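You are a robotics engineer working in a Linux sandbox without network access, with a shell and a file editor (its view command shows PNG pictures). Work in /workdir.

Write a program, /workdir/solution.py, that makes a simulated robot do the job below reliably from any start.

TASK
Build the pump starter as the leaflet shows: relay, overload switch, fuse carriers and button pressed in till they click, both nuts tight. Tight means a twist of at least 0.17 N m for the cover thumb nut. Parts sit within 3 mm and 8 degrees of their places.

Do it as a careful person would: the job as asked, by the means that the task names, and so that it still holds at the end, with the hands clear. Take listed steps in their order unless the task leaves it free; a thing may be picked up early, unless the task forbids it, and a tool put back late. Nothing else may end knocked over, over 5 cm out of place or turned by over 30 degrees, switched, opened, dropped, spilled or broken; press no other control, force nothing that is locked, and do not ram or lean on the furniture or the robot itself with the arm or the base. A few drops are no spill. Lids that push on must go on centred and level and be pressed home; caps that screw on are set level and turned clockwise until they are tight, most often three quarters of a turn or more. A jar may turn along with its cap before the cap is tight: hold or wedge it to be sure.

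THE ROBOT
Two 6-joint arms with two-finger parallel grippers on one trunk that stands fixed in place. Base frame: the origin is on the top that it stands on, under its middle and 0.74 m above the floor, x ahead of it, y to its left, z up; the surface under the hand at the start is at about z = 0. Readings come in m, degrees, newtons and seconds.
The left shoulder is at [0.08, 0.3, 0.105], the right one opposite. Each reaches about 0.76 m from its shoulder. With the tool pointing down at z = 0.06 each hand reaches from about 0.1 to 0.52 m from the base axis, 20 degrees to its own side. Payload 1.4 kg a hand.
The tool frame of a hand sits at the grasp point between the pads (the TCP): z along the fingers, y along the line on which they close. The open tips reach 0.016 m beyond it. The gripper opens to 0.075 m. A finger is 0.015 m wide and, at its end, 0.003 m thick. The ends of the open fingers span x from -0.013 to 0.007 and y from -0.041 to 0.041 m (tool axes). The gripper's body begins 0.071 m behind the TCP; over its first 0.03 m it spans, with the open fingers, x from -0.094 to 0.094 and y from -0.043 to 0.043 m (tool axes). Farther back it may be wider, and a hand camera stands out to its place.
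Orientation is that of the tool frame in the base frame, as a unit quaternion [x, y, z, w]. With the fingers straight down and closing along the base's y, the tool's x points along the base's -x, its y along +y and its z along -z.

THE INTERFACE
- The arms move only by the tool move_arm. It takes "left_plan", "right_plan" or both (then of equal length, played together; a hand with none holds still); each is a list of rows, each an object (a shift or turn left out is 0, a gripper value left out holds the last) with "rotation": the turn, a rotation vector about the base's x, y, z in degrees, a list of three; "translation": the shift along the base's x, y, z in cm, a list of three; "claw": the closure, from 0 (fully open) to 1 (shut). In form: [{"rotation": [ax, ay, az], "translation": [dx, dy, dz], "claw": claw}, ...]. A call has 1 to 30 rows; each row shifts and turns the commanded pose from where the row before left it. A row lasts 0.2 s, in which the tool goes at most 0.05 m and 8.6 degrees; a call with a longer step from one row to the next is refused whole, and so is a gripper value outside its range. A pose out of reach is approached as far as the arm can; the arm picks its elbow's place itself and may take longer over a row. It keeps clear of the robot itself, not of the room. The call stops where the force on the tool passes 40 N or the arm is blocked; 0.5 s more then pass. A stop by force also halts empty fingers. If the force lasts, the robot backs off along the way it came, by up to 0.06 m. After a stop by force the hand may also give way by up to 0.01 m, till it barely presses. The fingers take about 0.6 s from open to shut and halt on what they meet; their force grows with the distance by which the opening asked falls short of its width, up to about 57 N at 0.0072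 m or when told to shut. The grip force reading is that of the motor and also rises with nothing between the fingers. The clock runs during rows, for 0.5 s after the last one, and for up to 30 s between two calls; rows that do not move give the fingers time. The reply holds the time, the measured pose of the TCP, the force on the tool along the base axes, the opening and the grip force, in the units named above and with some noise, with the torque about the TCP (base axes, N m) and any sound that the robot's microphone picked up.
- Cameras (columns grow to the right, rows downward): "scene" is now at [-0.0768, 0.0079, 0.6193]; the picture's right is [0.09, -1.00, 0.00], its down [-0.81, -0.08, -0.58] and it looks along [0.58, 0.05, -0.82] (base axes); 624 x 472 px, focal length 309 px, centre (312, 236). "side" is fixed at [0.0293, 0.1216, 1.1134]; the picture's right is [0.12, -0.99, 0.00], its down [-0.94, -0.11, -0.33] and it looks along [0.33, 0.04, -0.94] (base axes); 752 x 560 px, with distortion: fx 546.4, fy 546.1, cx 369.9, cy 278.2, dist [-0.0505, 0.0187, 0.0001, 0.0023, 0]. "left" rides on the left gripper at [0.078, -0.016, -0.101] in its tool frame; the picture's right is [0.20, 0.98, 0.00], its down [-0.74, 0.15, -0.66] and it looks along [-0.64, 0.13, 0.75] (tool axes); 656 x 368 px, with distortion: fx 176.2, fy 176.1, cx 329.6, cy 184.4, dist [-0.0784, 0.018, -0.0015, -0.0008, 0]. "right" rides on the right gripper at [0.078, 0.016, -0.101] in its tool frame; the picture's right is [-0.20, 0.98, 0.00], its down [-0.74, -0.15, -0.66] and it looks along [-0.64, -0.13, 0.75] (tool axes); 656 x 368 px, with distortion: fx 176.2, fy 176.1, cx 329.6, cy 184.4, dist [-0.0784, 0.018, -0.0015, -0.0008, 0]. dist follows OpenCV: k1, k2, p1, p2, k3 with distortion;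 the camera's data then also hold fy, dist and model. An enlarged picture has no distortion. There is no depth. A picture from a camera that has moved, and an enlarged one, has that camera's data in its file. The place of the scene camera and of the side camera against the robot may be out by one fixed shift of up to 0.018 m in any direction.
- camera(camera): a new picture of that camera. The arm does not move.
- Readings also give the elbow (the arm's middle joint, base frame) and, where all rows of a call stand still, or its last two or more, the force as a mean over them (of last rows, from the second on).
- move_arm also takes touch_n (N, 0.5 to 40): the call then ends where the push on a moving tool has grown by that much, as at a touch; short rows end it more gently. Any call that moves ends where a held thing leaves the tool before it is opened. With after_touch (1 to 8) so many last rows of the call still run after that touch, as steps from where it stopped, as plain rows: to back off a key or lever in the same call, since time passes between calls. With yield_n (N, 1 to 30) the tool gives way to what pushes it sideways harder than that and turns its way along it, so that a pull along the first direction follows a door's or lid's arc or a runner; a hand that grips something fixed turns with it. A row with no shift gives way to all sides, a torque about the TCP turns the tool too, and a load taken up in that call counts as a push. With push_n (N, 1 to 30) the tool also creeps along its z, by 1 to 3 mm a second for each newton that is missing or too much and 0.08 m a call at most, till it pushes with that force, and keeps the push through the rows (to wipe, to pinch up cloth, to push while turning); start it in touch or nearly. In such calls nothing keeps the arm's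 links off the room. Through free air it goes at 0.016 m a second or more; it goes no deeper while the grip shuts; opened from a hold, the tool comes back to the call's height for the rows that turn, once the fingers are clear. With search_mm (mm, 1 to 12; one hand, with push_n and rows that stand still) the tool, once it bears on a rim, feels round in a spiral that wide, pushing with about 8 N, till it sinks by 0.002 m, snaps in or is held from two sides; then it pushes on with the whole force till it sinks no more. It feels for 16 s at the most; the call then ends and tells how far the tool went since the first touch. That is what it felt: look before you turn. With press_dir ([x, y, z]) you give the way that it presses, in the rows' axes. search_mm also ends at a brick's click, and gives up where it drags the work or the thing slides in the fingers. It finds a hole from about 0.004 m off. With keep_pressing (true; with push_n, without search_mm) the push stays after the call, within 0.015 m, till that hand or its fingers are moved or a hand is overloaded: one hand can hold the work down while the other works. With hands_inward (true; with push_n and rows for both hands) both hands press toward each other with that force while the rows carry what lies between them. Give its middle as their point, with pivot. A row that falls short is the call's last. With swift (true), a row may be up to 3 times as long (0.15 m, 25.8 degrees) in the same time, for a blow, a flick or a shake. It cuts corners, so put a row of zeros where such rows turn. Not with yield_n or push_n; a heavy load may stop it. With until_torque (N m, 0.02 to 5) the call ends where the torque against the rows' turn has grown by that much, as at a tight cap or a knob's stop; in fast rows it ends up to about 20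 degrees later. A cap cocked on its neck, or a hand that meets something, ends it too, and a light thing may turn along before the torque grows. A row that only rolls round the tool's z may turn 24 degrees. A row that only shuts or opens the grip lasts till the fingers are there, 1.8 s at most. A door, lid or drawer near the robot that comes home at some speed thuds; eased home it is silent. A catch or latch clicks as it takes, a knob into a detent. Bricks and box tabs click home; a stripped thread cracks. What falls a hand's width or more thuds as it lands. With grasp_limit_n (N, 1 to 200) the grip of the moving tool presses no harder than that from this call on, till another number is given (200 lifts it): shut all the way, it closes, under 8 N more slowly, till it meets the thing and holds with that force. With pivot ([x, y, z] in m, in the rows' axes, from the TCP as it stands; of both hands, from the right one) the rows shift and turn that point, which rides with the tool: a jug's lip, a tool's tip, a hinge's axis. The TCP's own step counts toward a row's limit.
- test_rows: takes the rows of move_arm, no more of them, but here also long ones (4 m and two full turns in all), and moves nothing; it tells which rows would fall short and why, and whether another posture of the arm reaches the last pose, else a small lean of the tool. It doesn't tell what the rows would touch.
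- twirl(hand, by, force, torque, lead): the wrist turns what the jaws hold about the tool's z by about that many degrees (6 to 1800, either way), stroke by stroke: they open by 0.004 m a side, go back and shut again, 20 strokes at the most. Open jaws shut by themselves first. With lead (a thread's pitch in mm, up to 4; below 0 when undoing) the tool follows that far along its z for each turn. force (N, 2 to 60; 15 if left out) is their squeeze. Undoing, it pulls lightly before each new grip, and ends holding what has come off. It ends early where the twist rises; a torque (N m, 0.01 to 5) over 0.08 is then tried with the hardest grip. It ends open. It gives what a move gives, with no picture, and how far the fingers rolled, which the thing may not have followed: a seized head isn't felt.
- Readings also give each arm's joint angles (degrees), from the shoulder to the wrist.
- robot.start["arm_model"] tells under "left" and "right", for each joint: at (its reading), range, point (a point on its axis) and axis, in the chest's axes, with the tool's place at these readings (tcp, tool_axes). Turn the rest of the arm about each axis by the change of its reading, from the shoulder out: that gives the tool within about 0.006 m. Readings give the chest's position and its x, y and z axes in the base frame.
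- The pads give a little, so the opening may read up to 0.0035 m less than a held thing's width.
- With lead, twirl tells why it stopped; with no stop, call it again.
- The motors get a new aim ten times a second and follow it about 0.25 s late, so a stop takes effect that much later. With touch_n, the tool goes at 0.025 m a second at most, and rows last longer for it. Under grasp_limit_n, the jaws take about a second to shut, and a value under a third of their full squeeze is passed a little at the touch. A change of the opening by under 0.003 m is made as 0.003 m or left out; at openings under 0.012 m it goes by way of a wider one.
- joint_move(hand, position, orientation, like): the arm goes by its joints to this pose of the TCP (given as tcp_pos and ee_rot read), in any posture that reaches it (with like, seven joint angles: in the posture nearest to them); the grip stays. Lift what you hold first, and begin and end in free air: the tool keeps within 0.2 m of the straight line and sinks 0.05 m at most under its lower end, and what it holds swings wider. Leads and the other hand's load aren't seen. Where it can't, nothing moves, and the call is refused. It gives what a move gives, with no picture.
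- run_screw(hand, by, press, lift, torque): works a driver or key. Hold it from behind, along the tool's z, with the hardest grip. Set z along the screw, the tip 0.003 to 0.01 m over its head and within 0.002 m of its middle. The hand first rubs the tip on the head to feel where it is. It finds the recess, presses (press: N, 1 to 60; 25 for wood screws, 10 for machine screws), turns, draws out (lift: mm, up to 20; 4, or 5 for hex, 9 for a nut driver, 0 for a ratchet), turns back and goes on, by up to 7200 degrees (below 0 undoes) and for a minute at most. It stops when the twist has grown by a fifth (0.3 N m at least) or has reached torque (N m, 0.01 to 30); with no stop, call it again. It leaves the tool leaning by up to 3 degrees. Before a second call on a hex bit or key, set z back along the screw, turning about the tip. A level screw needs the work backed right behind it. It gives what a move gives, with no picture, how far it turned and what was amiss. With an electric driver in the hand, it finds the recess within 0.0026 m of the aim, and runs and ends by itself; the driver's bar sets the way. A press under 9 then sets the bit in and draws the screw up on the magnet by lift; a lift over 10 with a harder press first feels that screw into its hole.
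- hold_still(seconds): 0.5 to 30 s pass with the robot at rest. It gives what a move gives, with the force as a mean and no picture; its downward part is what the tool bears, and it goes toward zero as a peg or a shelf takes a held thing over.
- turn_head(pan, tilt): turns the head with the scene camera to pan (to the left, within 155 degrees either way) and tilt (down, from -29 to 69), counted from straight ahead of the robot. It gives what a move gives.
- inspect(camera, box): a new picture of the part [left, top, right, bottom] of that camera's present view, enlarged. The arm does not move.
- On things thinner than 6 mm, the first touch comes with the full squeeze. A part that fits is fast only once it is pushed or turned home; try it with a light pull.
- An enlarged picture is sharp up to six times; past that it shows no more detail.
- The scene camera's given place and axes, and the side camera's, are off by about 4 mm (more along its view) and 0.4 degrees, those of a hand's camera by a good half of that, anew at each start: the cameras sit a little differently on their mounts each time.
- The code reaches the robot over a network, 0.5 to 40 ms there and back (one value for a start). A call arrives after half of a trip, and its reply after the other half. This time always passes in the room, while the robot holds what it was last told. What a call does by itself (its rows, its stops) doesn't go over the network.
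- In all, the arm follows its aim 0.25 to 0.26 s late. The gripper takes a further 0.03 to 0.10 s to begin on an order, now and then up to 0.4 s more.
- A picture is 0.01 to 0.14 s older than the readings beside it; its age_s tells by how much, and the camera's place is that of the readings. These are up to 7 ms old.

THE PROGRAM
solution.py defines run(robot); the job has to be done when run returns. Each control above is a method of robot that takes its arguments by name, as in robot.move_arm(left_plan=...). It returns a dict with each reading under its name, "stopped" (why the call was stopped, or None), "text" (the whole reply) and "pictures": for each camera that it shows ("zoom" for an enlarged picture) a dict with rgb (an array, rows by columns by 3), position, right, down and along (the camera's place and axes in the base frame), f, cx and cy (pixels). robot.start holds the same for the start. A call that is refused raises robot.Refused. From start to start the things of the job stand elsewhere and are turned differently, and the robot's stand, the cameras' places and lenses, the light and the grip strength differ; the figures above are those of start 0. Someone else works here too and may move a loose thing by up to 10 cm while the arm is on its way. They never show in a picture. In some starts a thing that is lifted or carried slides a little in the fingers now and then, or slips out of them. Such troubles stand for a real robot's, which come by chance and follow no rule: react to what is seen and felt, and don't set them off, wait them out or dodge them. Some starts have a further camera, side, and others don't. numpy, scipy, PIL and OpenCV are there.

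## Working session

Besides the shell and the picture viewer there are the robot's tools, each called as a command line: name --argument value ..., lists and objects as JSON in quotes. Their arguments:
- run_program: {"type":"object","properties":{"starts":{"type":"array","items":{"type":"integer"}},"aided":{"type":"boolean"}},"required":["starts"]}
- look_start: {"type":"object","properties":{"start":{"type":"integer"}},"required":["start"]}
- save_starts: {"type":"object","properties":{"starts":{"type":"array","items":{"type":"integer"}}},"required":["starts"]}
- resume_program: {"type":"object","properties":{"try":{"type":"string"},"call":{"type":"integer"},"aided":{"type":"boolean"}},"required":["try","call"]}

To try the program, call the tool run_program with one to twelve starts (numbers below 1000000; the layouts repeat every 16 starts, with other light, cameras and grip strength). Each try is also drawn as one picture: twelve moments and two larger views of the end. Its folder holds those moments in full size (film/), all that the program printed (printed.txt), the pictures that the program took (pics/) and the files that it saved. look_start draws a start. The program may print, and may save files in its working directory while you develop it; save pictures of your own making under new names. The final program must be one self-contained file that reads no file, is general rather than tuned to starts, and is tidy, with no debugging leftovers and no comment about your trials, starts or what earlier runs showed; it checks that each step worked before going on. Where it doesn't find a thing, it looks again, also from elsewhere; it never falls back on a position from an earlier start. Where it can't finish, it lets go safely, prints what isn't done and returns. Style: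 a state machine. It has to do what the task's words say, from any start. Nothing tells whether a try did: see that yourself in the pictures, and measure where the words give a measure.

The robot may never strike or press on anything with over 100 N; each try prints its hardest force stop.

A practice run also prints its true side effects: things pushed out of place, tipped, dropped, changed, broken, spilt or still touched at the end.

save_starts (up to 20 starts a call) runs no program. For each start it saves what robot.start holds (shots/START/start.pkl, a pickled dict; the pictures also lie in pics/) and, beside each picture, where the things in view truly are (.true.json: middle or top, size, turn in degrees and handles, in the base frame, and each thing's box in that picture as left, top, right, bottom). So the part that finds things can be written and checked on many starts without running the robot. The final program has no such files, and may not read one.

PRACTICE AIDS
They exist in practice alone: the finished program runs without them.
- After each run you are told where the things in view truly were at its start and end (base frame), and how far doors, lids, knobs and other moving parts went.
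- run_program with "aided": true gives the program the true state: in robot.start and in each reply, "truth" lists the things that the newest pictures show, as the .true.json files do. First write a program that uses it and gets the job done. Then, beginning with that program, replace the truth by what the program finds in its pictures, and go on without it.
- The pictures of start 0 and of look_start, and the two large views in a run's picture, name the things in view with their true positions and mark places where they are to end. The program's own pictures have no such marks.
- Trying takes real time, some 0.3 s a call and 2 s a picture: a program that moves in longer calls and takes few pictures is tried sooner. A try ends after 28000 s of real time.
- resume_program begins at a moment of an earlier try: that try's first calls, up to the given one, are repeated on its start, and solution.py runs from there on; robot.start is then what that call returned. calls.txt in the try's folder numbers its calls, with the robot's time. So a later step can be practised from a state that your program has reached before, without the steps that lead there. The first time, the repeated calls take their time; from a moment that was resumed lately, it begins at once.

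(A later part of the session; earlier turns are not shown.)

```bash
cd /workdir; ls; wc -l src/*.py
```

```text
dev
mont.py
pics
runs
shots
show.sh
solution.py
src
start0
  110 src/a_maths.py
  128 src/b_solids.py
  154 src/c_models.py
  219 src/d_vision.py
  111 src/e_kinematics.py
  157 src/f_search.py
  259 src/g_robot.py
  329 src/h_bench.py
  200 src/i_plan.py
  227 src/j_job.py
 1894 total
```

```bash
cd /workdir; cat src/a_maths.py src/b_solids.py src/c_models.py
```

```text
"""Assembles the pump starter of the leaflet with two arms and their cameras.

Lengths are in millimetres and angles in degrees; a pose is a 4 x 4 matrix. Every thing is known
by a model made of convex solids, whose edges are fitted to the pictures. The arms' readings are
corrected by what the hand cameras see, and each part is measured in the fingers before it is set
in. The class Job at the end is the state machine that goes through the leaflet.
"""
import functools
import itertools

import cv2
import numpy as np
from scipy.optimize import least_squares
from scipy.sparse.csgraph import dijkstra
from scipy.spatial import ConvexHull, cKDTree
from scipy.spatial.transform import Rotation

# --------------------------------------------------------------------------------------------
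# Poses
# --------------------------------------------------------------------------------------------

X, Y, Z = np.eye(3)
inv = np.linalg.inv
norm = np.linalg.norm


def shift(x=0.0, y=0.0, z=0.0):
    pose = np.eye(4)
    pose[:3, 3] = x, y, z
    return pose


def turn(vector):
    """The pose of a turn by a rotation vector in degrees."""
    pose = np.eye(4)
    pose[:3, :3] = cv2.Rodrigues(np.radians(np.asarray(vector, float)))[0]
    return pose


def rx(angle):
    return turn(X * angle)


def ry(angle):
    return turn(Y * angle)


def rz(angle):
    return turn(Z * angle)


def frame(x_axis, y_axis, z_axis, origin):
    pose = np.eye(4)
    pose[:3] = np.column_stack([x_axis, y_axis, z_axis, origin])
    return pose


def apply(pose, points):
    return np.asarray(points, float) @ pose[:3, :3].T + pose[:3, 3]


def turn_between(start, goal):
    """The rotation vector that takes one pose's axes to the other's."""
    return np.degrees(Rotation.from_matrix(goal[:3, :3] @ start[:3, :3].T).as_rotvec())


def blend(start, goal, share):
    pose = turn(turn_between(start, goal) * share) @ start
    pose[:3, 3] = start[:3, 3] + share * (goal[:3, 3] - start[:3, 3])
    return pose


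def heading(vector):
    return float(np.degrees(np.arctan2(vector[1], vector[0])))


def angle_between(a, b):
    return float(np.degrees(np.arctan2(norm(np.cross(a, b)), np.dot(a, b))))


def aligned(pose, vector, goal):
    """The pose turned about its origin by the least turn that takes a vector to the goal."""
    axis = np.cross(vector, goal)
    turned = turn(axis / (norm(axis) + 1e-12) * angle_between(vector, goal)) @ pose
    turned[:3, 3] = pose[:3, 3]
    return turned


def freedoms(pose, shifts=(0, 0, 0), turns=(0, 0, 0)):
    """Twists along and about a pose's axes, each as large as the doubt about it."""
    twists = [np.r_[0, 0, 0, pose[:3, i] * size] for i, size in enumerate(shifts) if size]
    for i, size in enumerate(turns):
        if size:
            axis = pose[:3, i] * np.radians(size)
            twists.append(np.r_[axis, np.cross(pose[:3, 3], axis)])
    return twists


def screw(twist):
    """The pose that a twist (radians, mm) leads to."""
    angle = norm(twist[:3])
    pose = turn(np.degrees(twist[:3]))
    pose[:3, 3] = twist[3:]
    if angle > 1e-9:
        once = np.cross(twist[:3], twist[3:])
        pose[:3, 3] += (1 - np.cos(angle)) / angle ** 2 * once
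        pose[:3, 3] += (angle - np.sin(angle)) / angle ** 3 * np.cross(twist[:3], once)
    return pose


# --------------------------------------------------------------------------------------------
# Models: bodies made of convex solids
# --------------------------------------------------------------------------------------------


class Solid:
    """A convex piece of one colour. One without a colour only hides what lies behind it."""

    def __init__(self, points, colour=None, traced=True):
        self.points = np.asarray(points, float)
        self.colour = None if colour is None else np.array(colour, float)
        hull = ConvexHull(self.points)
        _, first, face = np.unique(hull.equations.round(4) + 0.0, axis=0,
                                   return_index=True, return_inverse=True)
        self.planes, self.triangles = hull.equations[first], self.points[hull.simplices]
        self.edges = []
        if traced and colour is not None:
            for i, neighbours in enumerate(hull.neighbors):
                for k, j in enumerate(neighbours):
                    if i < j and face[i] != face[j]:
                        self.edges.append((*np.delete(hull.simplices[i], k), face[i], face[j]))

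    def distance(self, points):
        """A lower bound of each point's distance from the solid; negative inside."""
        return (points @ self.planes[:, :3].T + self.planes[:, 3]).max(1)

    def entry(self, origin, rays):
        """How far along each ray the solid begins (infinity for a miss), and the face there."""
        slope = rays @ self.planes[:, :3].T
        slope[np.abs(slope) < 1e-12] = 1e-12
        reach = -(self.planes[:, :3] @ origin + self.planes[:, 3]) / slope
        entering = np.where(slope < 0, reach, -np.inf)
        face = entering.argmax(1)
        near = entering[np.arange(len(rays)), face]
        far = np.where(slope > 0, reach, np.inf).min(1)
        return np.where((near < far) & (near > 0), near, np.inf), face


class Body:
    """A rigid set of solids, with sample points along the edges that a picture may show.

    berth is the room that it needs beyond its own size when it moves.
    """

    def __init__(self, solids, spacing=1.0, berth=0.0):
        self.solids, self.berth = solids, berth
        self.points = np.vstack([s.points for s in solids])
        self.low, self.high = self.points.min(0), self.points.max(0)
        self.starts = np.cumsum([0] + [len(s.points) for s in solids])
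        rows = []
        for solid, start in zip(solids, self.starts):
            for a, b, left, right in solid.edges:
                length = norm(solid.points[a] - solid.points[b])
                count = int(round(length / spacing + 0.1))
                rows += [(start + a, start + b, (k + 0.5) / count, *solid.planes[left, :3],
                          *solid.planes[right, :3]) for k in range(count)]
        rows = np.array(rows).reshape(-1, 9)
        self.ends, self.share = rows[:, :2].astype(int), rows[:, 2:3]
        self.tangents = self.points[self.ends[:, 1]] - self.points[self.ends[:, 0]]
        self.samples = self.points[self.ends[:, 0]] + self.share * self.tangents
        self.tangents /= norm(self.tangents, axis=1, keepdims=True)
        self.faces = rows[:, 3:6], rows[:, 6:9]

    def cloud(self, spacing):
        """Points about that far apart all over the outside."""
        points = [self.points]
        for a, b, c in np.vstack([solid.triangles for solid in self.solids]):
            counts = [int(norm(side) / spacing * 1.5) + 2 for side in (b - a, c - a)]
            u, v = np.array(list(itertools.product(*(np.linspace(0, 1, n) for n in counts)))).T
            points.append((a + np.outer(u, b - a) + np.outer(v, c - a))[u + v < 1.001])
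        points = np.vstack(points)
        points = points[np.all([solid.distance(points) > -0.2 for solid in self.solids], 0)]
        points = points[np.argsort(-points[:, 2], kind="stable")]
        return points[np.unique(np.floor(points / spacing), axis=0, return_index=True)[1]]


def clearance(pieces, cloud, enough=40.0):
    """The least room, up to enough, that moving (body, pose) pieces have from a cloud of points."""
    least = enough
    for body, pose in pieces:
        near = (cloud - pose[:3, 3]) @ pose[:3, :3]
        for axis in range(3):
            near = near[np.abs(near[:, axis] - (body.low[axis] + body.high[axis]) / 2)
                        < (body.high[axis] - body.low[axis]) / 2 + max(least, 0) + body.berth]
        if len(near):
            least = min(least, *(solid.distance(near).min() - body.berth for solid in body.solids))
    return least


def altitude(pieces):
    """The least room that (body, pose or poses) pieces have above the mat."""
    return np.min([(pose[..., 2, :3] @ body.points.T).min(-1) + pose[..., 2, 3] - body.berth
                   for body, pose in pieces], 0)


def block(xs, ys, zs, colour=None, bevel=0.0, traced=True):
    """A box between the given bounds, with all edges bevelled."""
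    corners = np.array(list(itertools.product(xs, ys, zs)), float)
    if bevel:
        inward = np.sign(corners.mean(0) - corners) * bevel
        corners = np.vstack([corners + inward * (1 - axis) for axis in (X, Y, Z)])
    return Solid(corners, colour, traced)


def lathe(profile, colour=None, at=(0, 0), sides=24, traced=True):
    """A convex turned piece from (radius, height) pairs."""
    angles = np.arange(sides) * 2 * np.pi / sides
    return Solid([(at[0] + r * np.cos(a), at[1] + r * np.sin(a), z)
                  for r, z in profile for a in angles], colour, traced)


def rim(outline, profile, colour):
    """A wall round an opening; outline(grow) gives its corners, profile (grow, height) pairs."""
    rings = [np.c_[outline(grow), np.full(len(outline(grow)), z)] for grow, z in profile]
    return [Solid([ring[j] for ring in rings for j in (i - 1, i)], colour)
            for i in range(len(rings[0]))]


def oblong(x, y, half_x, half_y):
    signs = np.array([(-1, -1), (1, -1), (1, 1), (-1, 1)])
    return lambda grow: (x, y) + signs * (half_x + grow, half_y + grow)


def circle(x, y, radius, sides=24):
    angles = np.arange(sides) * 2 * np.pi / sides
    return lambda grow: (x, y) + (radius + grow) * np.c_[np.cos(angles), np.sin(angles)]


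# --------------------------------------------------------------------------------------------
# The things of the job
# --------------------------------------------------------------------------------------------

MAT_HUE, GREEN_HUE, NO_HUE, BLUE_HUE, YELLOW_HUE, ORANGE_HUE, RED_HUE = range(7)
GREY, FLOOR_GREY, DARK, BLACK = (175, 178, 180), (125, 126, 128), (62, 62, 68), (42, 42, 46)
STEEL, GOLD, BRASS, WHITE = (135, 140, 160), (235, 195, 90), (215, 175, 75), (220, 220, 222)
BLUE, YELLOW, GREEN = (45, 90, 200), (215, 175, 40), (60, 180, 90)
ORANGE, RED = (235, 125, 45), (205, 50, 55)

# The housing's frame: origin on the mat under its middle, x to the right, y to the back.
FLOOR, WALL_TOP, NOTCH_FLOOR, STUD_TOP = 13.0, 41.0, 21.0, 97.0
STUDS, NOTCHES, FRONT_WALL = (-67.0, 67.0), (-48.0, -14.0), -51.5


def housing_solids():
    solids = [block((-104.5, 104.5), (-69.7, 69.7), (0, 8), STEEL),
              block((-77, 77), (-52, 52), (8, FLOOR), FLOOR_GREY, traced=False),
              block((-78, 78), (49.9, 53), (6, WALL_TOP), GREY, 0.4),
              block((-78, 78), (-53, -49.9), (6, NOTCH_FLOOR), GREY, 0.4)]
    for span in ((-78, -58.2), (-37.8, -24.2), (-3.8, 78)):
        solids.append(block(span, (-53, -49.9), (NOTCH_FLOOR - 2, WALL_TOP), GREY, 0.4))
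    for side, stud in zip((-1, 1), STUDS):
        solids += [block((side * 74.9, side * 78), (-53, 53), (6, WALL_TOP), GREY, 0.4),
                   lathe([(3.55, 12), (3.55, 75.5)], BRASS, (stud, 0), 16),
                   lathe([(2.4, 75), (2.4, STUD_TOP - 2), (1, STUD_TOP)], WHITE, (stud, 0), 16),
                   block((side * 78, side * 95), (-11, 11), (8, 14))]
        solids += [lathe([(6, 8), (6, 12)], None, (side * 96, y), 8) for y in (-61.5, 61.5)]

    def wall(thickness, top):
        return [(0, FLOOR), (0, top - 1), (1, top), (thickness, top), (thickness, FLOOR)]

    for x, y, half_x, half_y, pitch in ((2, 26, 11.5, 14.45, 7), (44, 27, 9.5, 16.45, 8),
                                        (18, -23, 7.5, 18.45, 9), (48, -23, 7.5, 18.45, 9)):
        solids += rim(oblong(x, y, half_x, half_y), wall(2.8, 22), DARK)
        half = half_x / 2 - 0.2
        solids += [block((x - half, x + half), (v - 2, v + 2), (12, FLOOR + 0.2), GOLD)
                   for v in (y - pitch, y + pitch)]
    solids += rim(oblong(-31, -17, 27.35, 8.35), wall(3.1, 21), GREY)
    solids += rim(circle(-44, 25, 15.35), wall(3.1, 27), GREY)
    return solids


def case(half, colour, bevel=0.6):
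    return block(*((-size, size) for size in half), colour, bevel)


def label(half_x, half_y, top):
    return block((-half_x, half_x), (-half_y, half_y), (top - 1, top + 0.15), WHITE)


def terminal_solids():
    solids = [case((27, 8, 11), ORANGE)]
    for x in (-20, -10, 0, 10, 20):
        solids += [lathe([(2.55, 10), (2.55, 11.2)], WHITE, (x, 0), 12),
                   block((x - 2.25, x + 2.25), (-8.1, 8.1), (-0.5, 4.7), BLACK)]
    return solids


def grommet_solids():
    return [block((-13, 13), (side * 2.4, side * 6), (-11.5, 11.5), BLACK, 0.8) for side in (-1, 1)] + [
        block((-10, 10), (-3, 3), (-8.5, 11.4), BLACK)]


def cover_solids():
    return [case((78, 53, 20), GREY, 0.4), lathe([(25.9, 0), (25.9, 20.2)], YELLOW),
            lathe([(18.1, 0), (18.1, 34.3)], GREY), lathe([(6, 0), (6, 43)], DARK, sides=12),
            block((-35, 35), (-53.15, 53.15), (-12, 12), BLUE),
            *(lathe([(3.3, 0), (3.3, 20.1)], (10, 10, 10), (stud, 0), 12) for stud in STUDS)]


def leaflet_solids():
    def sheet(low, high, colour):
        return Solid(apply(shift(z=3) @ rx(-30), list(itertools.product((-210, 210), (0, 6), (low, high)))), colour)

    return [sheet(0, 110, (200, 198, 185)), sheet(110, 302, None)]


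class Kind:
    """A sort of thing. Its frame is upright, in the middle of its main piece of these half sizes.

    patch: the height and size of the patch of its hue by which it is spotted. marked: a label or
    knob tells its top, and it is laid out on its side. handle: the half sizes and the height of
    the piece to grip, of which the fingers take bite.
    """

    def __init__(self, name, solids, half, hue, round_=False, marked=False, spacing=1.0,
                 patch=None, handle=None, bite=15.0, squeeze=45.0):
        self.name, self.body, self.half = name, Body(solids, spacing), np.array(half, float)
        self.hue, self.round, self.marked, self.bite, self.squeeze = hue, round_, marked, bite, squeeze
        self.radius = norm(self.body.points, axis=1).max()
        self.cloud = self.body.cloud(2.5 * spacing + 0.5)
        self.patch = patch or (min(half) * 1.3, np.median(half))
        self.handle = handle or (half, 0.0)
        self.rests = [shift(z=half[2])]
        if self.radius < 50:
            self.rests += [shift(z=half[0]) @ ry(90), shift(z=half[2]) @ rx(180)]
            self.rests += [] if round_ else [shift(z=half[1]) @ rx(90)]


HOUSING = Kind("housing", housing_solids(), (78, 53, 0), NO_HUE, spacing=2.0, patch=(25, 60))
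LEAFLET = Kind("leaflet", leaflet_solids(), (210, 0, 0), NO_HUE, spacing=6.0)
TERMINAL = Kind("terminal block", terminal_solids(), (27, 8, 11), ORANGE_HUE, bite=10.5)
RELAY = Kind("relay", [case((11, 14, 19), BLUE), label(7.2, 10.1, 19)], (11, 14, 19), BLUE_HUE, marked=True)
OVERLOAD = Kind("overload switch", [case((9, 16, 17), YELLOW), lathe([(4.1, 16), (4.1, 22)], BLACK, sides=12)],
                (9, 16, 17), YELLOW_HUE, marked=True)
FUSE = Kind("fuse carrier", [case((7, 18, 15), GREEN), label(3.5, 12, 15)], (7, 18, 15), GREEN_HUE,
            marked=True, bite=14)
CAPACITOR = Kind("capacitor", [lathe([(14.5, -27), (15, -26.5), (15, 26.5), (14.5, 27)], WHITE),
                               lathe([(15.15, 9), (15.15, 18.7)], BLUE), block((-8, 8), (-8, 8), (27, 34))],
                 (15, 15, 27), NO_HUE, round_=True, patch=(40, 15), bite=19)
GROMMET = Kind("grommet", grommet_solids(), (13, 6, 11.5), NO_HUE, bite=12, squeeze=25)
COVER = Kind("cover", cover_solids(), (78, 53, 20), YELLOW_HUE, spacing=2.0, patch=(40, 24),
             handle=((18.1, 18.1, 7.15), 27.15), bite=11)
NUT = Kind("thumb nut", [lathe([(12, -3), (12, 8.5)], DARK), lathe([(7, -8.5), (7, 0)], BLACK),
                         lathe([(3.2, 0), (3.2, 8.6)], (5, 5, 5), sides=12)],
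           (12, 12, 8.5), NO_HUE, round_=True, bite=11.5)
BUTTON = Kind("button", [lathe([(13, -8), (14, -7), (14, 6.3), (12, 8)], RED)], (14, 14, 8), RED_HUE,
              round_=True, bite=11)


class Step:
    """One step of the leaflet: a kind of part and its seat in the housing's frame.

    entry: how far it goes down from where it first meets its seat. lift: how high above the seat
    it is clear of what is round it. finish: what has to happen to it there.
    """

    def __init__(self, kind, place, entry, lift, finish):
        self.kind, self.entry, self.lift, self.finish = kind, entry, lift, finish
        self.seat = shift(*place) @ shift(z=kind.half[2])


COVER_TOP = WALL_TOP + 2 * COVER.half[2]
STEPS = [Step(TERMINAL, (-31, -17, FLOOR), 8, 36, "seat"),
         Step(RELAY, (2, 26, FLOOR), 9, 36, "click"),
         Step(OVERLOAD, (44, 27, FLOOR), 9, 36, "click"),
         Step(FUSE, (18, -23, FLOOR), 9, 36, "click"),
         Step(FUSE, (48, -23, FLOOR), 9, 36, "click"),
         Step(CAPACITOR, (-44, 25, FLOOR), 14, 36, "seat"),
         *(Step(GROMMET, (notch, FRONT_WALL, NOTCH_FLOOR - 3), 23, 36, "seat") for notch in NOTCHES),
         Step(COVER, (0, 0, WALL_TOP), 19, 66, "seat"),
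         *(Step(NUT, (stud, 0, COVER_TOP), 16, 28, "tighten") for stud in STUDS),
         Step(BUTTON, (0, 0, COVER_TOP + 14.3), 9, 25, "click")]


class Thing:
    """One thing on the bench. Its pose is where it was last seen; known says that this still holds."""

    def __init__(self, kind):
        self.kind, self.pose, self.known, self.fitted = kind, None, False, False

    def place(self, pose):
        self.pose, self.known = pose, True
```

```bash
cd /workdir; cat src/d_vision.py src/e_kinematics.py src/f_search.py
```

```text
# --------------------------------------------------------------------------------------------
# Pictures, and fitting models to them
# --------------------------------------------------------------------------------------------

MAT = np.array([75.0, 135, 108])
OPPONENT = np.array([[0.33, 0.34, 0.33], [0.7, -0.7, 0.0], [0.4, 0.4, -0.8]], np.float32)


def tone(rgb):
    """Log brightness and two log colour ratios: edges in them don't depend on the light."""
    return np.log(np.asarray(rgb, np.float32) + 20) @ OPPONENT.T


def picture_pose(picture):
    return frame(picture["right"], picture["down"], picture["along"],
                 np.asarray(picture["position"]) * 1000)


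class View:
    """A picture without distortion, and the pose that its camera is believed to have."""

    def __init__(self, picture, mat=None):
        self.rgb = np.asarray(picture["rgb"])
        self.given = self.pose = picture_pose(picture)
        self.focal = np.array([picture["f"], picture.get("fy", picture["f"])], float)
        self.centre = np.array([picture["cx"], picture["cy"]], float) - 0.5
        self.size = np.array(self.rgb.shape[1::-1])
        if picture.get("dist") is not None:
            lens = np.r_[np.c_[np.diag(self.focal), self.centre], [Z]]
            self.rgb = cv2.undistort(self.rgb, lens, np.asarray(picture["dist"], float))
        self.tones = cv2.GaussianBlur(tone(self.rgb), (0, 0), 0.8)
        self.mat = mat_tone(self) if mat is None else mat
        self.blurred = {}

    def project(self, points):
        local = apply(inv(self.pose), points)
        return local[..., :2] / np.maximum(local[..., 2:], 1.0) * self.focal + self.centre

    def rays(self, pixels):
        """Directions through these pixels, one unit deep."""
        flat = (np.asarray(pixels, float) - self.centre) / self.focal
        return np.c_[flat, np.ones(len(flat))] @ self.pose[:3, :3].T

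    def on_level(self, pixels, height):
        rays = self.rays(pixels)
        return self.pose[:3, 3] + rays * (height - self.pose[2, 3]) / np.minimum(rays[:, 2:], -0.02)

    def depth(self, points):
        return (np.asarray(points) - self.pose[:3, 3]) @ self.pose[:3, 2]

    def shows(self, pixels, margin=3):
        return ((pixels > margin) & (pixels < self.size - 1 - margin)).all(-1)

    def among(self, scene):
        """Those of a scene's (body, pose) that may be in the picture."""
        def inside(body, pose):
            points = apply(pose, body.points)
            pixels = self.project(points)
            return self.depth(points).max() > 0 and (pixels.max(0) > 0).all() and (pixels.min(0) < self.size).all()

        return [piece for piece in scene if inside(*piece)]

    def sample(self, pixels, image=None):
        pixels = np.asarray(pixels, np.float32)
        return cv2.remap(self.tones if image is None else image, pixels[..., 0], pixels[..., 1],
                         cv2.INTER_LINEAR, borderMode=cv2.BORDER_REPLICATE)

    def render(self, pixels, scene):
        """The depth and expected colour at these pixels; scene is a list of (body, pose)."""
        rays = self.rays(pixels)
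        depth = np.full(len(rays), np.inf)
        colour = np.tile(MAT, (len(rays), 1))
        for body, pose in scene:
            outline = self.project(apply(pose, body.points))
            lows = np.minimum.reduceat(outline, body.starts[:-1])
            highs = np.maximum.reduceat(outline, body.starts[:-1])
            near = np.flatnonzero(((pixels >= lows.min(0)) & (pixels <= highs.max(0))).all(1))
            origin, local = apply(inv(pose), self.pose[:3, 3]), rays[near] @ pose[:3, :3]
            u, v = pixels[near].T
            for solid, low, high in zip(body.solids, lows, highs):
                inside = np.flatnonzero((u >= low[0]) & (u <= high[0]) & (v >= low[1]) & (v <= high[1]))
                if len(inside):
                    reach, face = solid.entry(origin, local[inside])
                    hit = reach < depth[near[inside]]
                    where = near[inside[hit]]
                    depth[where] = reach[hit]
                    up = solid.planes[face[hit], :3] @ pose[2, :3]
                    shade = 0.64 + 0.36 * np.maximum(up, -0.4)[:, None]
                    colour[where] = np.nan if solid.colour is None else solid.colour * shade
        return depth, colour


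class Edges:
    """The edges of a body that a view should show, with the change of tone across each."""

    def __init__(self, view, body, pose, others=()):
        sight = apply(inv(pose), view.pose[:3, 3]) - body.samples
        left, right = ((face * sight).sum(1) > 0 for face in body.faces)
        creased = (body.faces[0] * body.faces[1]).sum(1) < 0.9
        points = apply(pose, body.samples)
        pixels, depth = view.project(points), view.depth(points)
        index = np.flatnonzero(((left != right) | (left & creased)) & view.shows(pixels) & (depth > 20))
        points, pixels, depth = points[index], pixels[index], depth[index]
        along = view.project(points + 0.1 * body.tangents[index] @ pose[:3, :3].T) - pixels
        across = np.c_[-along[:, 1], along[:, 0]] / (norm(along, axis=1, keepdims=True) + 1e-9)
        probes = np.vstack([pixels + side * across for side in (-0.1, 0.1, -1.5, 1.5)])
        reach, colour = view.render(probes, [(body, pose), *others])
        reach, tones = reach.reshape(4, -1), tone(colour).reshape(4, -1, 3)
        change = tones[3] - tones[2]
        contrast = norm(np.nan_to_num(change), axis=1)
        seen = (np.abs(reach[:2] - depth) < 0.3 + depth / view.focal[0]).any(0)
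        keep = seen & (contrast > 0.16) & (np.nan_to_num((tones[1] - tones[0]) * change).sum(1) > 0.01)
        self.view, self.index = view, index[keep]
        self.points, self.pixels, self.across = points[keep], pixels[keep], across[keep]
        self.change, self.contrast = change[keep] / contrast[keep, None], contrast[keep]

    def __len__(self):
        return len(self.index)

    def profiles(self, reach):
        """How well the picture matches each edge, for each whole-pixel offset across it."""
        steps = np.arange(-reach - 1, reach + 2)[None, :, None]
        line = self.pixels[:, None] + steps * self.across[:, None]
        along = (self.across[:, ::-1] * (1.5, -1.5))[:, None]
        tones = sum(self.view.sample(line + side * along) for side in (-1, 0, 1)) / 3
        return ((tones[:, 2:] - tones[:, :-2]) * self.change[:, None]).sum(2)

    def candidates(self, reach):
        """The offsets of the peaks across each edge, and how much each is like the edge."""
        match = self.profiles(reach + 1)
        before, here, after = match[:, :-2], match[:, 1:-1], match[:, 2:]
        peak = (here > before) & (here >= after) & (here > 0.03)
        fine = 0.5 * (before - after) / np.minimum(before - 2 * here + after, -1e-6)
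        likeness = np.where(peak, here / (0.25 * self.contrast[:, None] + 0.03), 0)
        likeness = np.minimum(likeness, 2.0) ** 2
        best = np.argsort(-likeness, axis=1)[:, :6]
        offsets = np.arange(-reach, reach + 1) + np.clip(fine, -0.5, 0.5)
        return np.take_along_axis(offsets, best, 1), np.take_along_axis(likeness, best, 1)

    def slopes(self, twists):
        """Pixels of movement across each edge for one unit of each twist."""
        moved = [self.points + 0.01 * (np.cross(t[:3], self.points) + t[3:]) for t in twists]
        return np.column_stack([((self.view.project(m) - self.pixels) * self.across).sum(1) * 100
                                for m in moved])


def assign(offsets, likeness, expected, blur):
    """Softly pairs each edge with the peaks near where it is expected: offset and certainty."""
    odds = likeness * np.exp(-0.5 * ((offsets - expected[:, None]) / blur) ** 2)
    total = odds.sum(1)
    return (odds * offsets).sum(1) / (total + 1e-9), total / (total + 0.15)


class Fit:
    """Where a body was found: its pose, the share of its edges that match, and their number."""

    def __init__(self, pose, score=0.0, count=0, amounts=None, information=None):
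        self.pose, self.score, self.count = pose, score, count
        self.amounts, self.information = amounts, information


def fit(views, body, pose, twists, others=(), reaches=(16, 6, 3), attached=()):
    """Moves a body along the twists until its edges lie on those of the pictures.

    others stay where they are and only hide or back the body; attached (body, pose in the
    body's frame) do the same but move with it. reaches are the search widths in pixels.
    """
    twists = np.array(twists)
    amounts, result = np.zeros(len(twists)), Fit(pose)
    for reach in reaches:
        now = screw(amounts @ twists) @ pose
        scene = [*others, *((part, now @ place) for part, place in attached)]
        edges = [e for e in (Edges(view, body, now, scene) for view in views) if len(e)]
        if sum(map(len, edges)) < 12:
            return Fit(pose)
        offsets, likeness = map(np.vstack, zip(*(e.candidates(reach) for e in edges)))
        slopes = np.vstack([e.slopes(twists) for e in edges])
        step = np.zeros(len(twists))
        for blur in np.geomspace(0.6 * reach, max(0.8, 0.12 * reach), 10):
            target, certainty = assign(offsets, likeness, slopes @ step, blur)
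            weights = certainty / (2 * blur ** 2)
            information = slopes.T @ (weights[:, None] * slopes)
            step = np.linalg.solve(information + np.eye(len(twists)),
                                   slopes.T @ (weights * target) - amounts)
        amounts = amounts + step
        score = assign(offsets, likeness, slopes @ step, 0.8)[1].mean()
        result = Fit(screw(amounts @ twists) @ pose, score, len(offsets), amounts, information)
    return result


def slide(view, body, pose, reach, others=()):
    """The shift in pixels, up to reach, at which the picture best matches the body's edges."""
    edges = Edges(view, body, pose, others)
    if len(edges) < 12:
        return np.zeros(2), 0.0
    stride = max(1, round(reach / 14))
    if stride not in view.blurred:
        view.blurred[stride] = cv2.GaussianBlur(view.tones, (0, 0), 0.6 * stride)
    tones = view.blurred[stride]
    some = slice(None, None, max(1, len(edges) // 350))
    grid = np.arange(-reach, reach + 1, stride)
    shifts = np.array(list(itertools.product(grid, grid)))
    middle = edges.pixels[some, None] + shifts
    span = edges.across[some, None] * (0.6 * stride + 0.6)
    change = view.sample(middle + span, tones) - view.sample(middle - span, tones)
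    match = (change * edges.change[some, None]).sum(2) / (0.4 * edges.contrast[some, None] + 0.03)
    scores = np.clip(match, -0.5, 1).mean(0)
    return shifts[scores.argmax()].astype(float), float(scores.max())


def swing(view, point, pixels):
    """The turn about the camera that moves a point by so many pixels in the picture."""
    before = point - view.pose[:3, 3]
    after = view.rays([view.project(point) + pixels])[0]
    axis = np.cross(before, after)
    about = shift(*view.pose[:3, 3])
    return about @ turn(axis / (norm(axis) + 1e-12) * angle_between(before, after)) @ inv(about)


# --------------------------------------------------------------------------------------------
# The robot's build
# --------------------------------------------------------------------------------------------

SIGN = {"left": 1, "right": -1}
LOWEST = np.array([-148.0, -88, 2, -88, 2, -118])
HIGHEST = np.array([173.0, 118, 175, 88, 178, 118])
UPPER_ARM, FOREARM, WRIST, HAND = 264.0, (245.0, 60.0), 74.0, (44.0, 166.3)
OPEN_GAP, TIP = 75.0, 15.2
DOWN = ry(180)


def shoulder(side):
    return np.array([60.0, 300.0 * SIGN[side], 105.0])


def hinge(axis, angles, origin=(0, 0, 0)):
    """Poses turned about a coordinate axis, one for each angle."""
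    angles = np.radians(angles)
    poses = np.zeros(np.shape(angles) + (4, 4))
    a, b = (axis + 1) % 3, (axis + 2) % 3
    poses[..., axis, axis] = poses[..., 3, 3] = 1
    poses[..., a, a] = poses[..., b, b] = np.cos(angles)
    poses[..., b, a] = np.sin(angles)
    poses[..., a, b] = -np.sin(angles)
    poses[..., :3, 3] = origin
    return poses


def links(side, joints):
    """The poses of the six links and of the tool, for one or many sets of joint angles."""
    q, sign = np.moveaxis(np.asarray(joints, float), -1, 0), SIGN[side]
    steps = (hinge(2, -sign * q[0], shoulder(side)), hinge(1, q[1], (20, 0, 0)),
             hinge(1, q[2] - 90, (0, 0, UPPER_ARM)), hinge(1, q[3] - 90, (FOREARM[0], 0, FOREARM[1])),
             hinge(0, sign * (q[4] - 90), (0, 0, -WRIST)), hinge(2, sign * q[5]),
             shift(-HAND[0], 0, -HAND[1]) @ DOWN)
    return list(itertools.accumulate(steps, np.matmul))


def joints_for(side, poses):
    """The joint angles for one or many tool poses; not a number where the arm is too short."""
    sign = SIGN[side]
    wrist = poses[..., :3, 3] - HAND[0] * poses[..., :3, 0] - HAND[1] * poses[..., :3, 2] - shoulder(side)
    yaw = np.degrees(np.arctan2(wrist[..., 1], wrist[..., 0]))
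    local = hinge(2, -yaw) @ poses
    pitch = np.arctan2(-local[..., 0, 2], -local[..., 2, 2])
    lean = np.degrees(np.arcsin(np.clip(local[..., 1, 2], -1, 1)))
    rest = hinge(0, -lean) @ hinge(1, -np.degrees(pitch)) @ local @ DOWN
    roll = np.degrees(np.arctan2(rest[..., 1, 0], rest[..., 0, 0]))
    out = np.hypot(wrist[..., 0], wrist[..., 1]) + WRIST * np.sin(pitch) - 20
    up = wrist[..., 2] + WRIST * np.cos(pitch)
    length = np.hypot(*FOREARM)
    cosine = (out ** 2 + up ** 2 - UPPER_ARM ** 2 - length ** 2) / (2 * UPPER_ARM * length)
    bend = np.arccos(np.where(np.abs(cosine) < 1, cosine, np.nan))
    lift = np.degrees(np.arctan2(out, up) - np.arctan2(length * np.sin(bend), UPPER_ARM + length * np.cos(bend)))
    elbow = np.degrees(bend + np.arctan2(FOREARM[1], FOREARM[0]))
    return np.stack([-sign * yaw, lift, elbow, np.degrees(pitch) + 180 - lift - elbow,
                     90 + sign * lean, sign * roll], -1)


def gravity_torques(side, chain):
    """About how hard the arm's own weight loads each joint, in N m."""
    weights = ((1, (0, 0, 132), 11.8), (2, (120, 0, 54), 8.3), (3, (0, 0, -50), 4.5),
               (4, (0, 0, -5), 3.4), (5, (0, 0, -65), 6.9))
    torques = np.zeros(chain[0].shape[:-2] + (6,))
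    for joint, axis, sign in ((1, 1, 1), (2, 1, 1), (3, 1, 1), (4, 0, SIGN[side])):
        about = chain[joint][..., :3, axis] * sign
        for link, centre, weight in weights[joint - 1:]:
            lever = (chain[link] @ (*centre, 1) - chain[joint][..., 3]) / 1000
            torques[..., joint] += weight * (lever[..., 0] * about[..., 1] - lever[..., 1] * about[..., 0])
    return torques


def finger_body(sign):
    """One finger in the tool's frame, with its pad at y = 0."""
    def level(z, back, inner, outer, heel):
        return [(x, sign * y, z) for x, y in ((back, inner), (5.7, inner), (5.7, outer), (back, inner + heel))]

    levels = [level(TIP, -5.8, 0.1, 2.95, 1.2), level(-6.4, -23.1, 0.1, 6.4, 2),
              level(-28, -45.1, 2.2, 14.3, 3), level(-42, -63, 3.5, 21, 12),
              level(-53, -94, 4.5, 28, 23), level(-76, -94, 4.5, 28, 23)]
    return Body([Solid(a + b, (52, 52, 56) if i < 2 else None)
                 for i, (a, b) in enumerate(zip(levels, levels[1:]))])


def palm_body(side):
    """The gripper's body and its camera, in the tool's frame."""
    y = -17 * SIGN[side]
    stalk = [(x, v + dy, z + dz) for x, v, z in ((-18, 0, -125), (85, y, -119))
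             for dy in (-6, 6) for dz in (-6, 6)]
    cube = apply(shift(89, y, -114) @ rz(-11 * SIGN[side]) @ ry(-41),
                 list(itertools.product((-12, 12), repeat=3)))
    return Body([block((-94, 8), (-48, 48), (-95, -69)), block((-94, -70), (-17, 17), (-113, -95)),
                 lathe([(31, -200), (31, -95)], None, (-HAND[0], 0), 10), Solid(stalk), Solid(cube)], berth=3)


FINGERS = {sign: finger_body(sign) for sign in (-1, 1)}
PALMS = {side: palm_body(side) for side in SIGN}
LIMBS = {1: Body([block((-38, 38), (-50, 50), (-35, 300))], berth=10),
         2: Body([block((-38, 60), (-50, 50), (-38, 90)), block((60, 275), (-36, 36), (22, 92))], berth=10),
         3: Body([block((-38, 70), (-40, 40), (-108, 32))], berth=8)}
STAND = Body([lathe([(50, 0), (50, 30), (26, 45)], sides=12),
              Solid(apply(ry(-15), lathe([(26, 0), (26, 450)], sides=12).points))]
             + [solid for y in (-300, 300) for solid in (
                 block((22, 98), (y - 102, y + 102), (0, 22)), lathe([(50, 0), (50, 135)], None, (60, y), 12))])


def fingers_at(tool, gap):
    return [(body, tool @ shift(0, sign * gap / 2, 0)) for sign, body in FINGERS.items()]


# --------------------------------------------------------------------------------------------
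# Finding things in a picture
# --------------------------------------------------------------------------------------------

COLOUR_ANGLES = np.radians([245, 84, 62, 28])


def mat_tone(view):
    """The tone of the mat, which fills much of a whole picture."""
    tones = view.tones[::4, ::4].reshape(-1, 3)
    green = tones[(tones[:, 1] < -0.13) & (np.abs(tones[:, 2]) < 0.12)]
    return np.median(green, 0) if len(green) > 200 else tone(MAT)


def hues(tones, mat):
    """Which of the hues each tone is nearest to."""
    table = np.vstack([mat[1:], mat[1:] + (-0.1, 0.07), mat[1:] * 0.15,
                       0.42 * np.c_[np.cos(COLOUR_ANGLES), np.sin(COLOUR_ANGLES)]])
    colour = tones[..., 1:] * 0.5 / np.maximum(norm(tones[..., 1:], axis=-1, keepdims=True), 0.5)
    found = (colour @ table.T - (table ** 2).sum(1) / 2).argmax(-1)
    return np.where((found == MAT_HUE) & (tones[..., 0] < mat[0] - 0.6), NO_HUE, found)


def pixel_grid(low, high, step):
    u, v = np.meshgrid(*(np.arange(a, b, step, dtype=np.float32) for a, b in zip(low, high)))
    return np.stack([u, v], -1)


def hue_picture(view, scene):
    """The hue of each pixel; -1 where a known thing is in the way."""
    found = hues(view.tones, view.mat)
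    grid = pixel_grid((0, 0), view.size, 2)
    hidden = np.isfinite(view.render(grid.reshape(-1, 2), scene)[0]).reshape(grid.shape[:2])
    hidden = cv2.resize(cv2.dilate(hidden.astype(np.uint8), np.ones((2, 2))), None, fx=2, fy=2)
    found[hidden[:view.size[1], :view.size[0]] > 0] = -1
    return found


def from_above(view, image, height, outside):
    """A picture's values on a level grid over the bench, and the grid's points."""
    flat = pixel_grid((-60, -840), (780, 840), 3)
    points = np.dstack([flat, np.full(flat.shape[:2], height)])
    pixels = view.project(points)
    values = cv2.remap(image.astype(np.float32), *np.float32(pixels).transpose(2, 0, 1), cv2.INTER_NEAREST)
    return np.where(view.shows(pixels, 1) & (view.depth(points) > 30), values, outside), points


def spots(view, hue_of, kind, most=5):
    """Places with a patch of the kind's hue and size, the likeliest first."""
    height, size = kind.patch
    like = hue_of == kind.hue
    if kind.hue == NO_HUE:
        like &= (view.tones[..., 0] > view.mat[0] + 0.1) == (kind is CAPACITOR)
    like, points = from_above(view, like, height, 0.0)
    score = cv2.GaussianBlur(like, (0, 0), size / 5) - cv2.GaussianBlur(like, (0, 0), size / 1.7)
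    width = 2 * int(size / 3) + 1
    peaks = (score == cv2.dilate(score, np.ones((width, width)))) & (score > 0.1)
    return points[peaks][np.argsort(-score[peaks])][:most]


def agreement(view, kind, pose, others):
    """The share of a thing's picture that has the right hue (not a number if it is hidden), and
    from -1 to 1 how surely its label or knob is there."""
    outline = view.project(apply(pose, kind.body.points))
    low, high = np.maximum(outline.min(0), 0), np.minimum(outline.max(0), view.size)
    pixels = pixel_grid(low, high, max(1.0, (high - low).max() / 50)).reshape(-1, 2)
    if not len(pixels) or view.depth(pose[:3, 3]) < 30:
        return np.nan, 0.0
    depth, colour = view.render(pixels, [(kind.body, pose)])
    own = (depth < view.render(pixels, others)[0]) & np.isfinite(colour[:, 0])
    if own.sum() < max(40, 0.2 * np.isfinite(depth).sum()):
        return np.nan, 0.0
    expected = hues(tone(colour[own]), tone(MAT))
    right = hues(view.sample(pixels[own][None])[0], view.mat) == expected
    mark = right[expected == NO_HUE] if kind.marked else []
    return right.mean(), (2 * np.sum(mark) - len(mark)) / max(len(mark), 0.02 * own.sum())


def on_mat(pose, doubt=8.0):
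    """The freedoms of a thing that lies on the mat."""
    return freedoms(shift(*pose[:3, 3]), (doubt, doubt, 0.7), (0, 0, doubt))


def judge(view, kind, found, others):
    """One number for how good a fit is; above 0.6 or so it is the thing."""
    share, mark = agreement(view, kind, found.pose, others)
    return found.score * min(1.0, np.nan_to_num(share) + 0.25) + 0.15 * mark


def settled(kind, pose):
    """The pose in which a thing rests on the mat on the side that is lowest in this pose."""
    axis = np.abs(pose[2, :3]).argmax()
    up = pose[:3, axis] * np.sign(pose[2, axis])
    if kind.round and axis < 2:
        up = Z - pose[:3, 2] * pose[2, 2]
    return shift(z=kind.half[axis] - pose[2, 3]) @ aligned(pose, up, Z)


def squared(kind, grip):
    """The pose in the tool's frame that a thing takes when the pads close on it."""
    if kind.round or kind is COVER:
        grip = aligned(grip, grip[:3, 2], grip[:3, 2] * (1, 0, 1))
        return shift(y=-apply(grip, Z * kind.handle[1])[1]) @ grip
    axis = np.abs(grip[1, :3]).argmax()
    return shift(y=-grip[1, 3]) @ aligned(grip, grip[:3, axis], Y * np.sign(grip[1, axis]))


def refit(view, kind, pose, twists, others, reach=4.0):
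    """The merit and pose of a thing within reach of a pose, with its label or knob at either end."""
    scale = view.focal[0] / view.depth(pose[:3, 3])
    found = fit([view], kind.body, pose, twists, others, [int(scale * size) + 3 for size in (reach, reach / 3, 0)])
    merit = judge(view, kind, found, others)
    if kind.marked and agreement(view, kind, found.pose, others)[1] < 0.3:
        turned = fit([view], kind.body, found.pose @ rx(180), twists, others, (4, 3))
        if judge(view, kind, turned, others) > merit + 0.08:
            return judge(view, kind, turned, others), turned.pose
    return merit, found.pose


def recognise(view, kind, spot, others, rests):
    """The best way for a thing of this kind to lie near the spot: merit and pose."""
    scale = view.focal[0] / view.depth(spot)
    reach, guesses = int(scale * (10 + kind.radius / 5)), []
    for rest in rests:
        upright = abs(rest[2, 2]) > 0.9
        count = 1 if kind.round and upright else 36 if kind is HOUSING or not upright else 18
        for yaw in 10 * np.arange(count):
            pose = shift(*spot[:2]) @ rz(yaw) @ rest
            pixels, score = slide(view, kind.body, pose, reach, others)
            pose[:3, 3] = view.on_level([view.project(pose[:3, 3]) + pixels], pose[2, 3])[0]
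            guesses.append((score, pose))
    best = 0.0, None
    for _, pose in sorted(guesses, key=lambda guess: -guess[0])[:5]:
        found = fit([view], kind.body, pose, on_mat(pose), others, (int(3 + scale * kind.radius / 9), 5, 3))
        for option in [found] + ([fit([view], kind.body, found.pose @ rx(180), on_mat(pose), others, (4, 3))]
                                 if kind.marked else []):
            merit = judge(view, kind, option, others)
            if merit > best[0] and abs(option.pose[2, 2] - pose[2, 2]) < 0.5:
                best = merit, option.pose
    return best


def find_leaflet(view, hue_of, housing):
    """The leaflet's pose, from where its lower part stands out against the mat."""
    across = np.linspace(-195, 195, 9)
    paper = [(x, rise * 0.58, rise) for x in across for rise in (15, 60)]
    round_it = [(x, -15, 0) for x in across] + [(x, y, y * 1.7) for x in (-228, 228) for y in (3, 10, 20)]
    signs = np.r_[np.full(len(paper), -1), np.ones(len(round_it))]
    on_the_mat = np.where(hue_of < 0, 0, np.where(hue_of == MAT_HUE, 1, -1))
    places = np.insert(pixel_grid((-400, 60), (400, 500), 10).reshape(-1, 2), 2, 0, 1)
    best = 0.0, None
    for yaw in range(-45, 46, 3):
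        pixels = view.project(apply(housing, places[:, None] + apply(rz(yaw), paper + round_it)))
        scores = (view.sample(pixels, on_the_mat.astype(np.float32)) * view.shows(pixels) * signs).mean(1)
        if scores.max() > best[0]:
            best = scores.max(), housing @ shift(*places[scores.argmax()]) @ rz(yaw)
    return best
```

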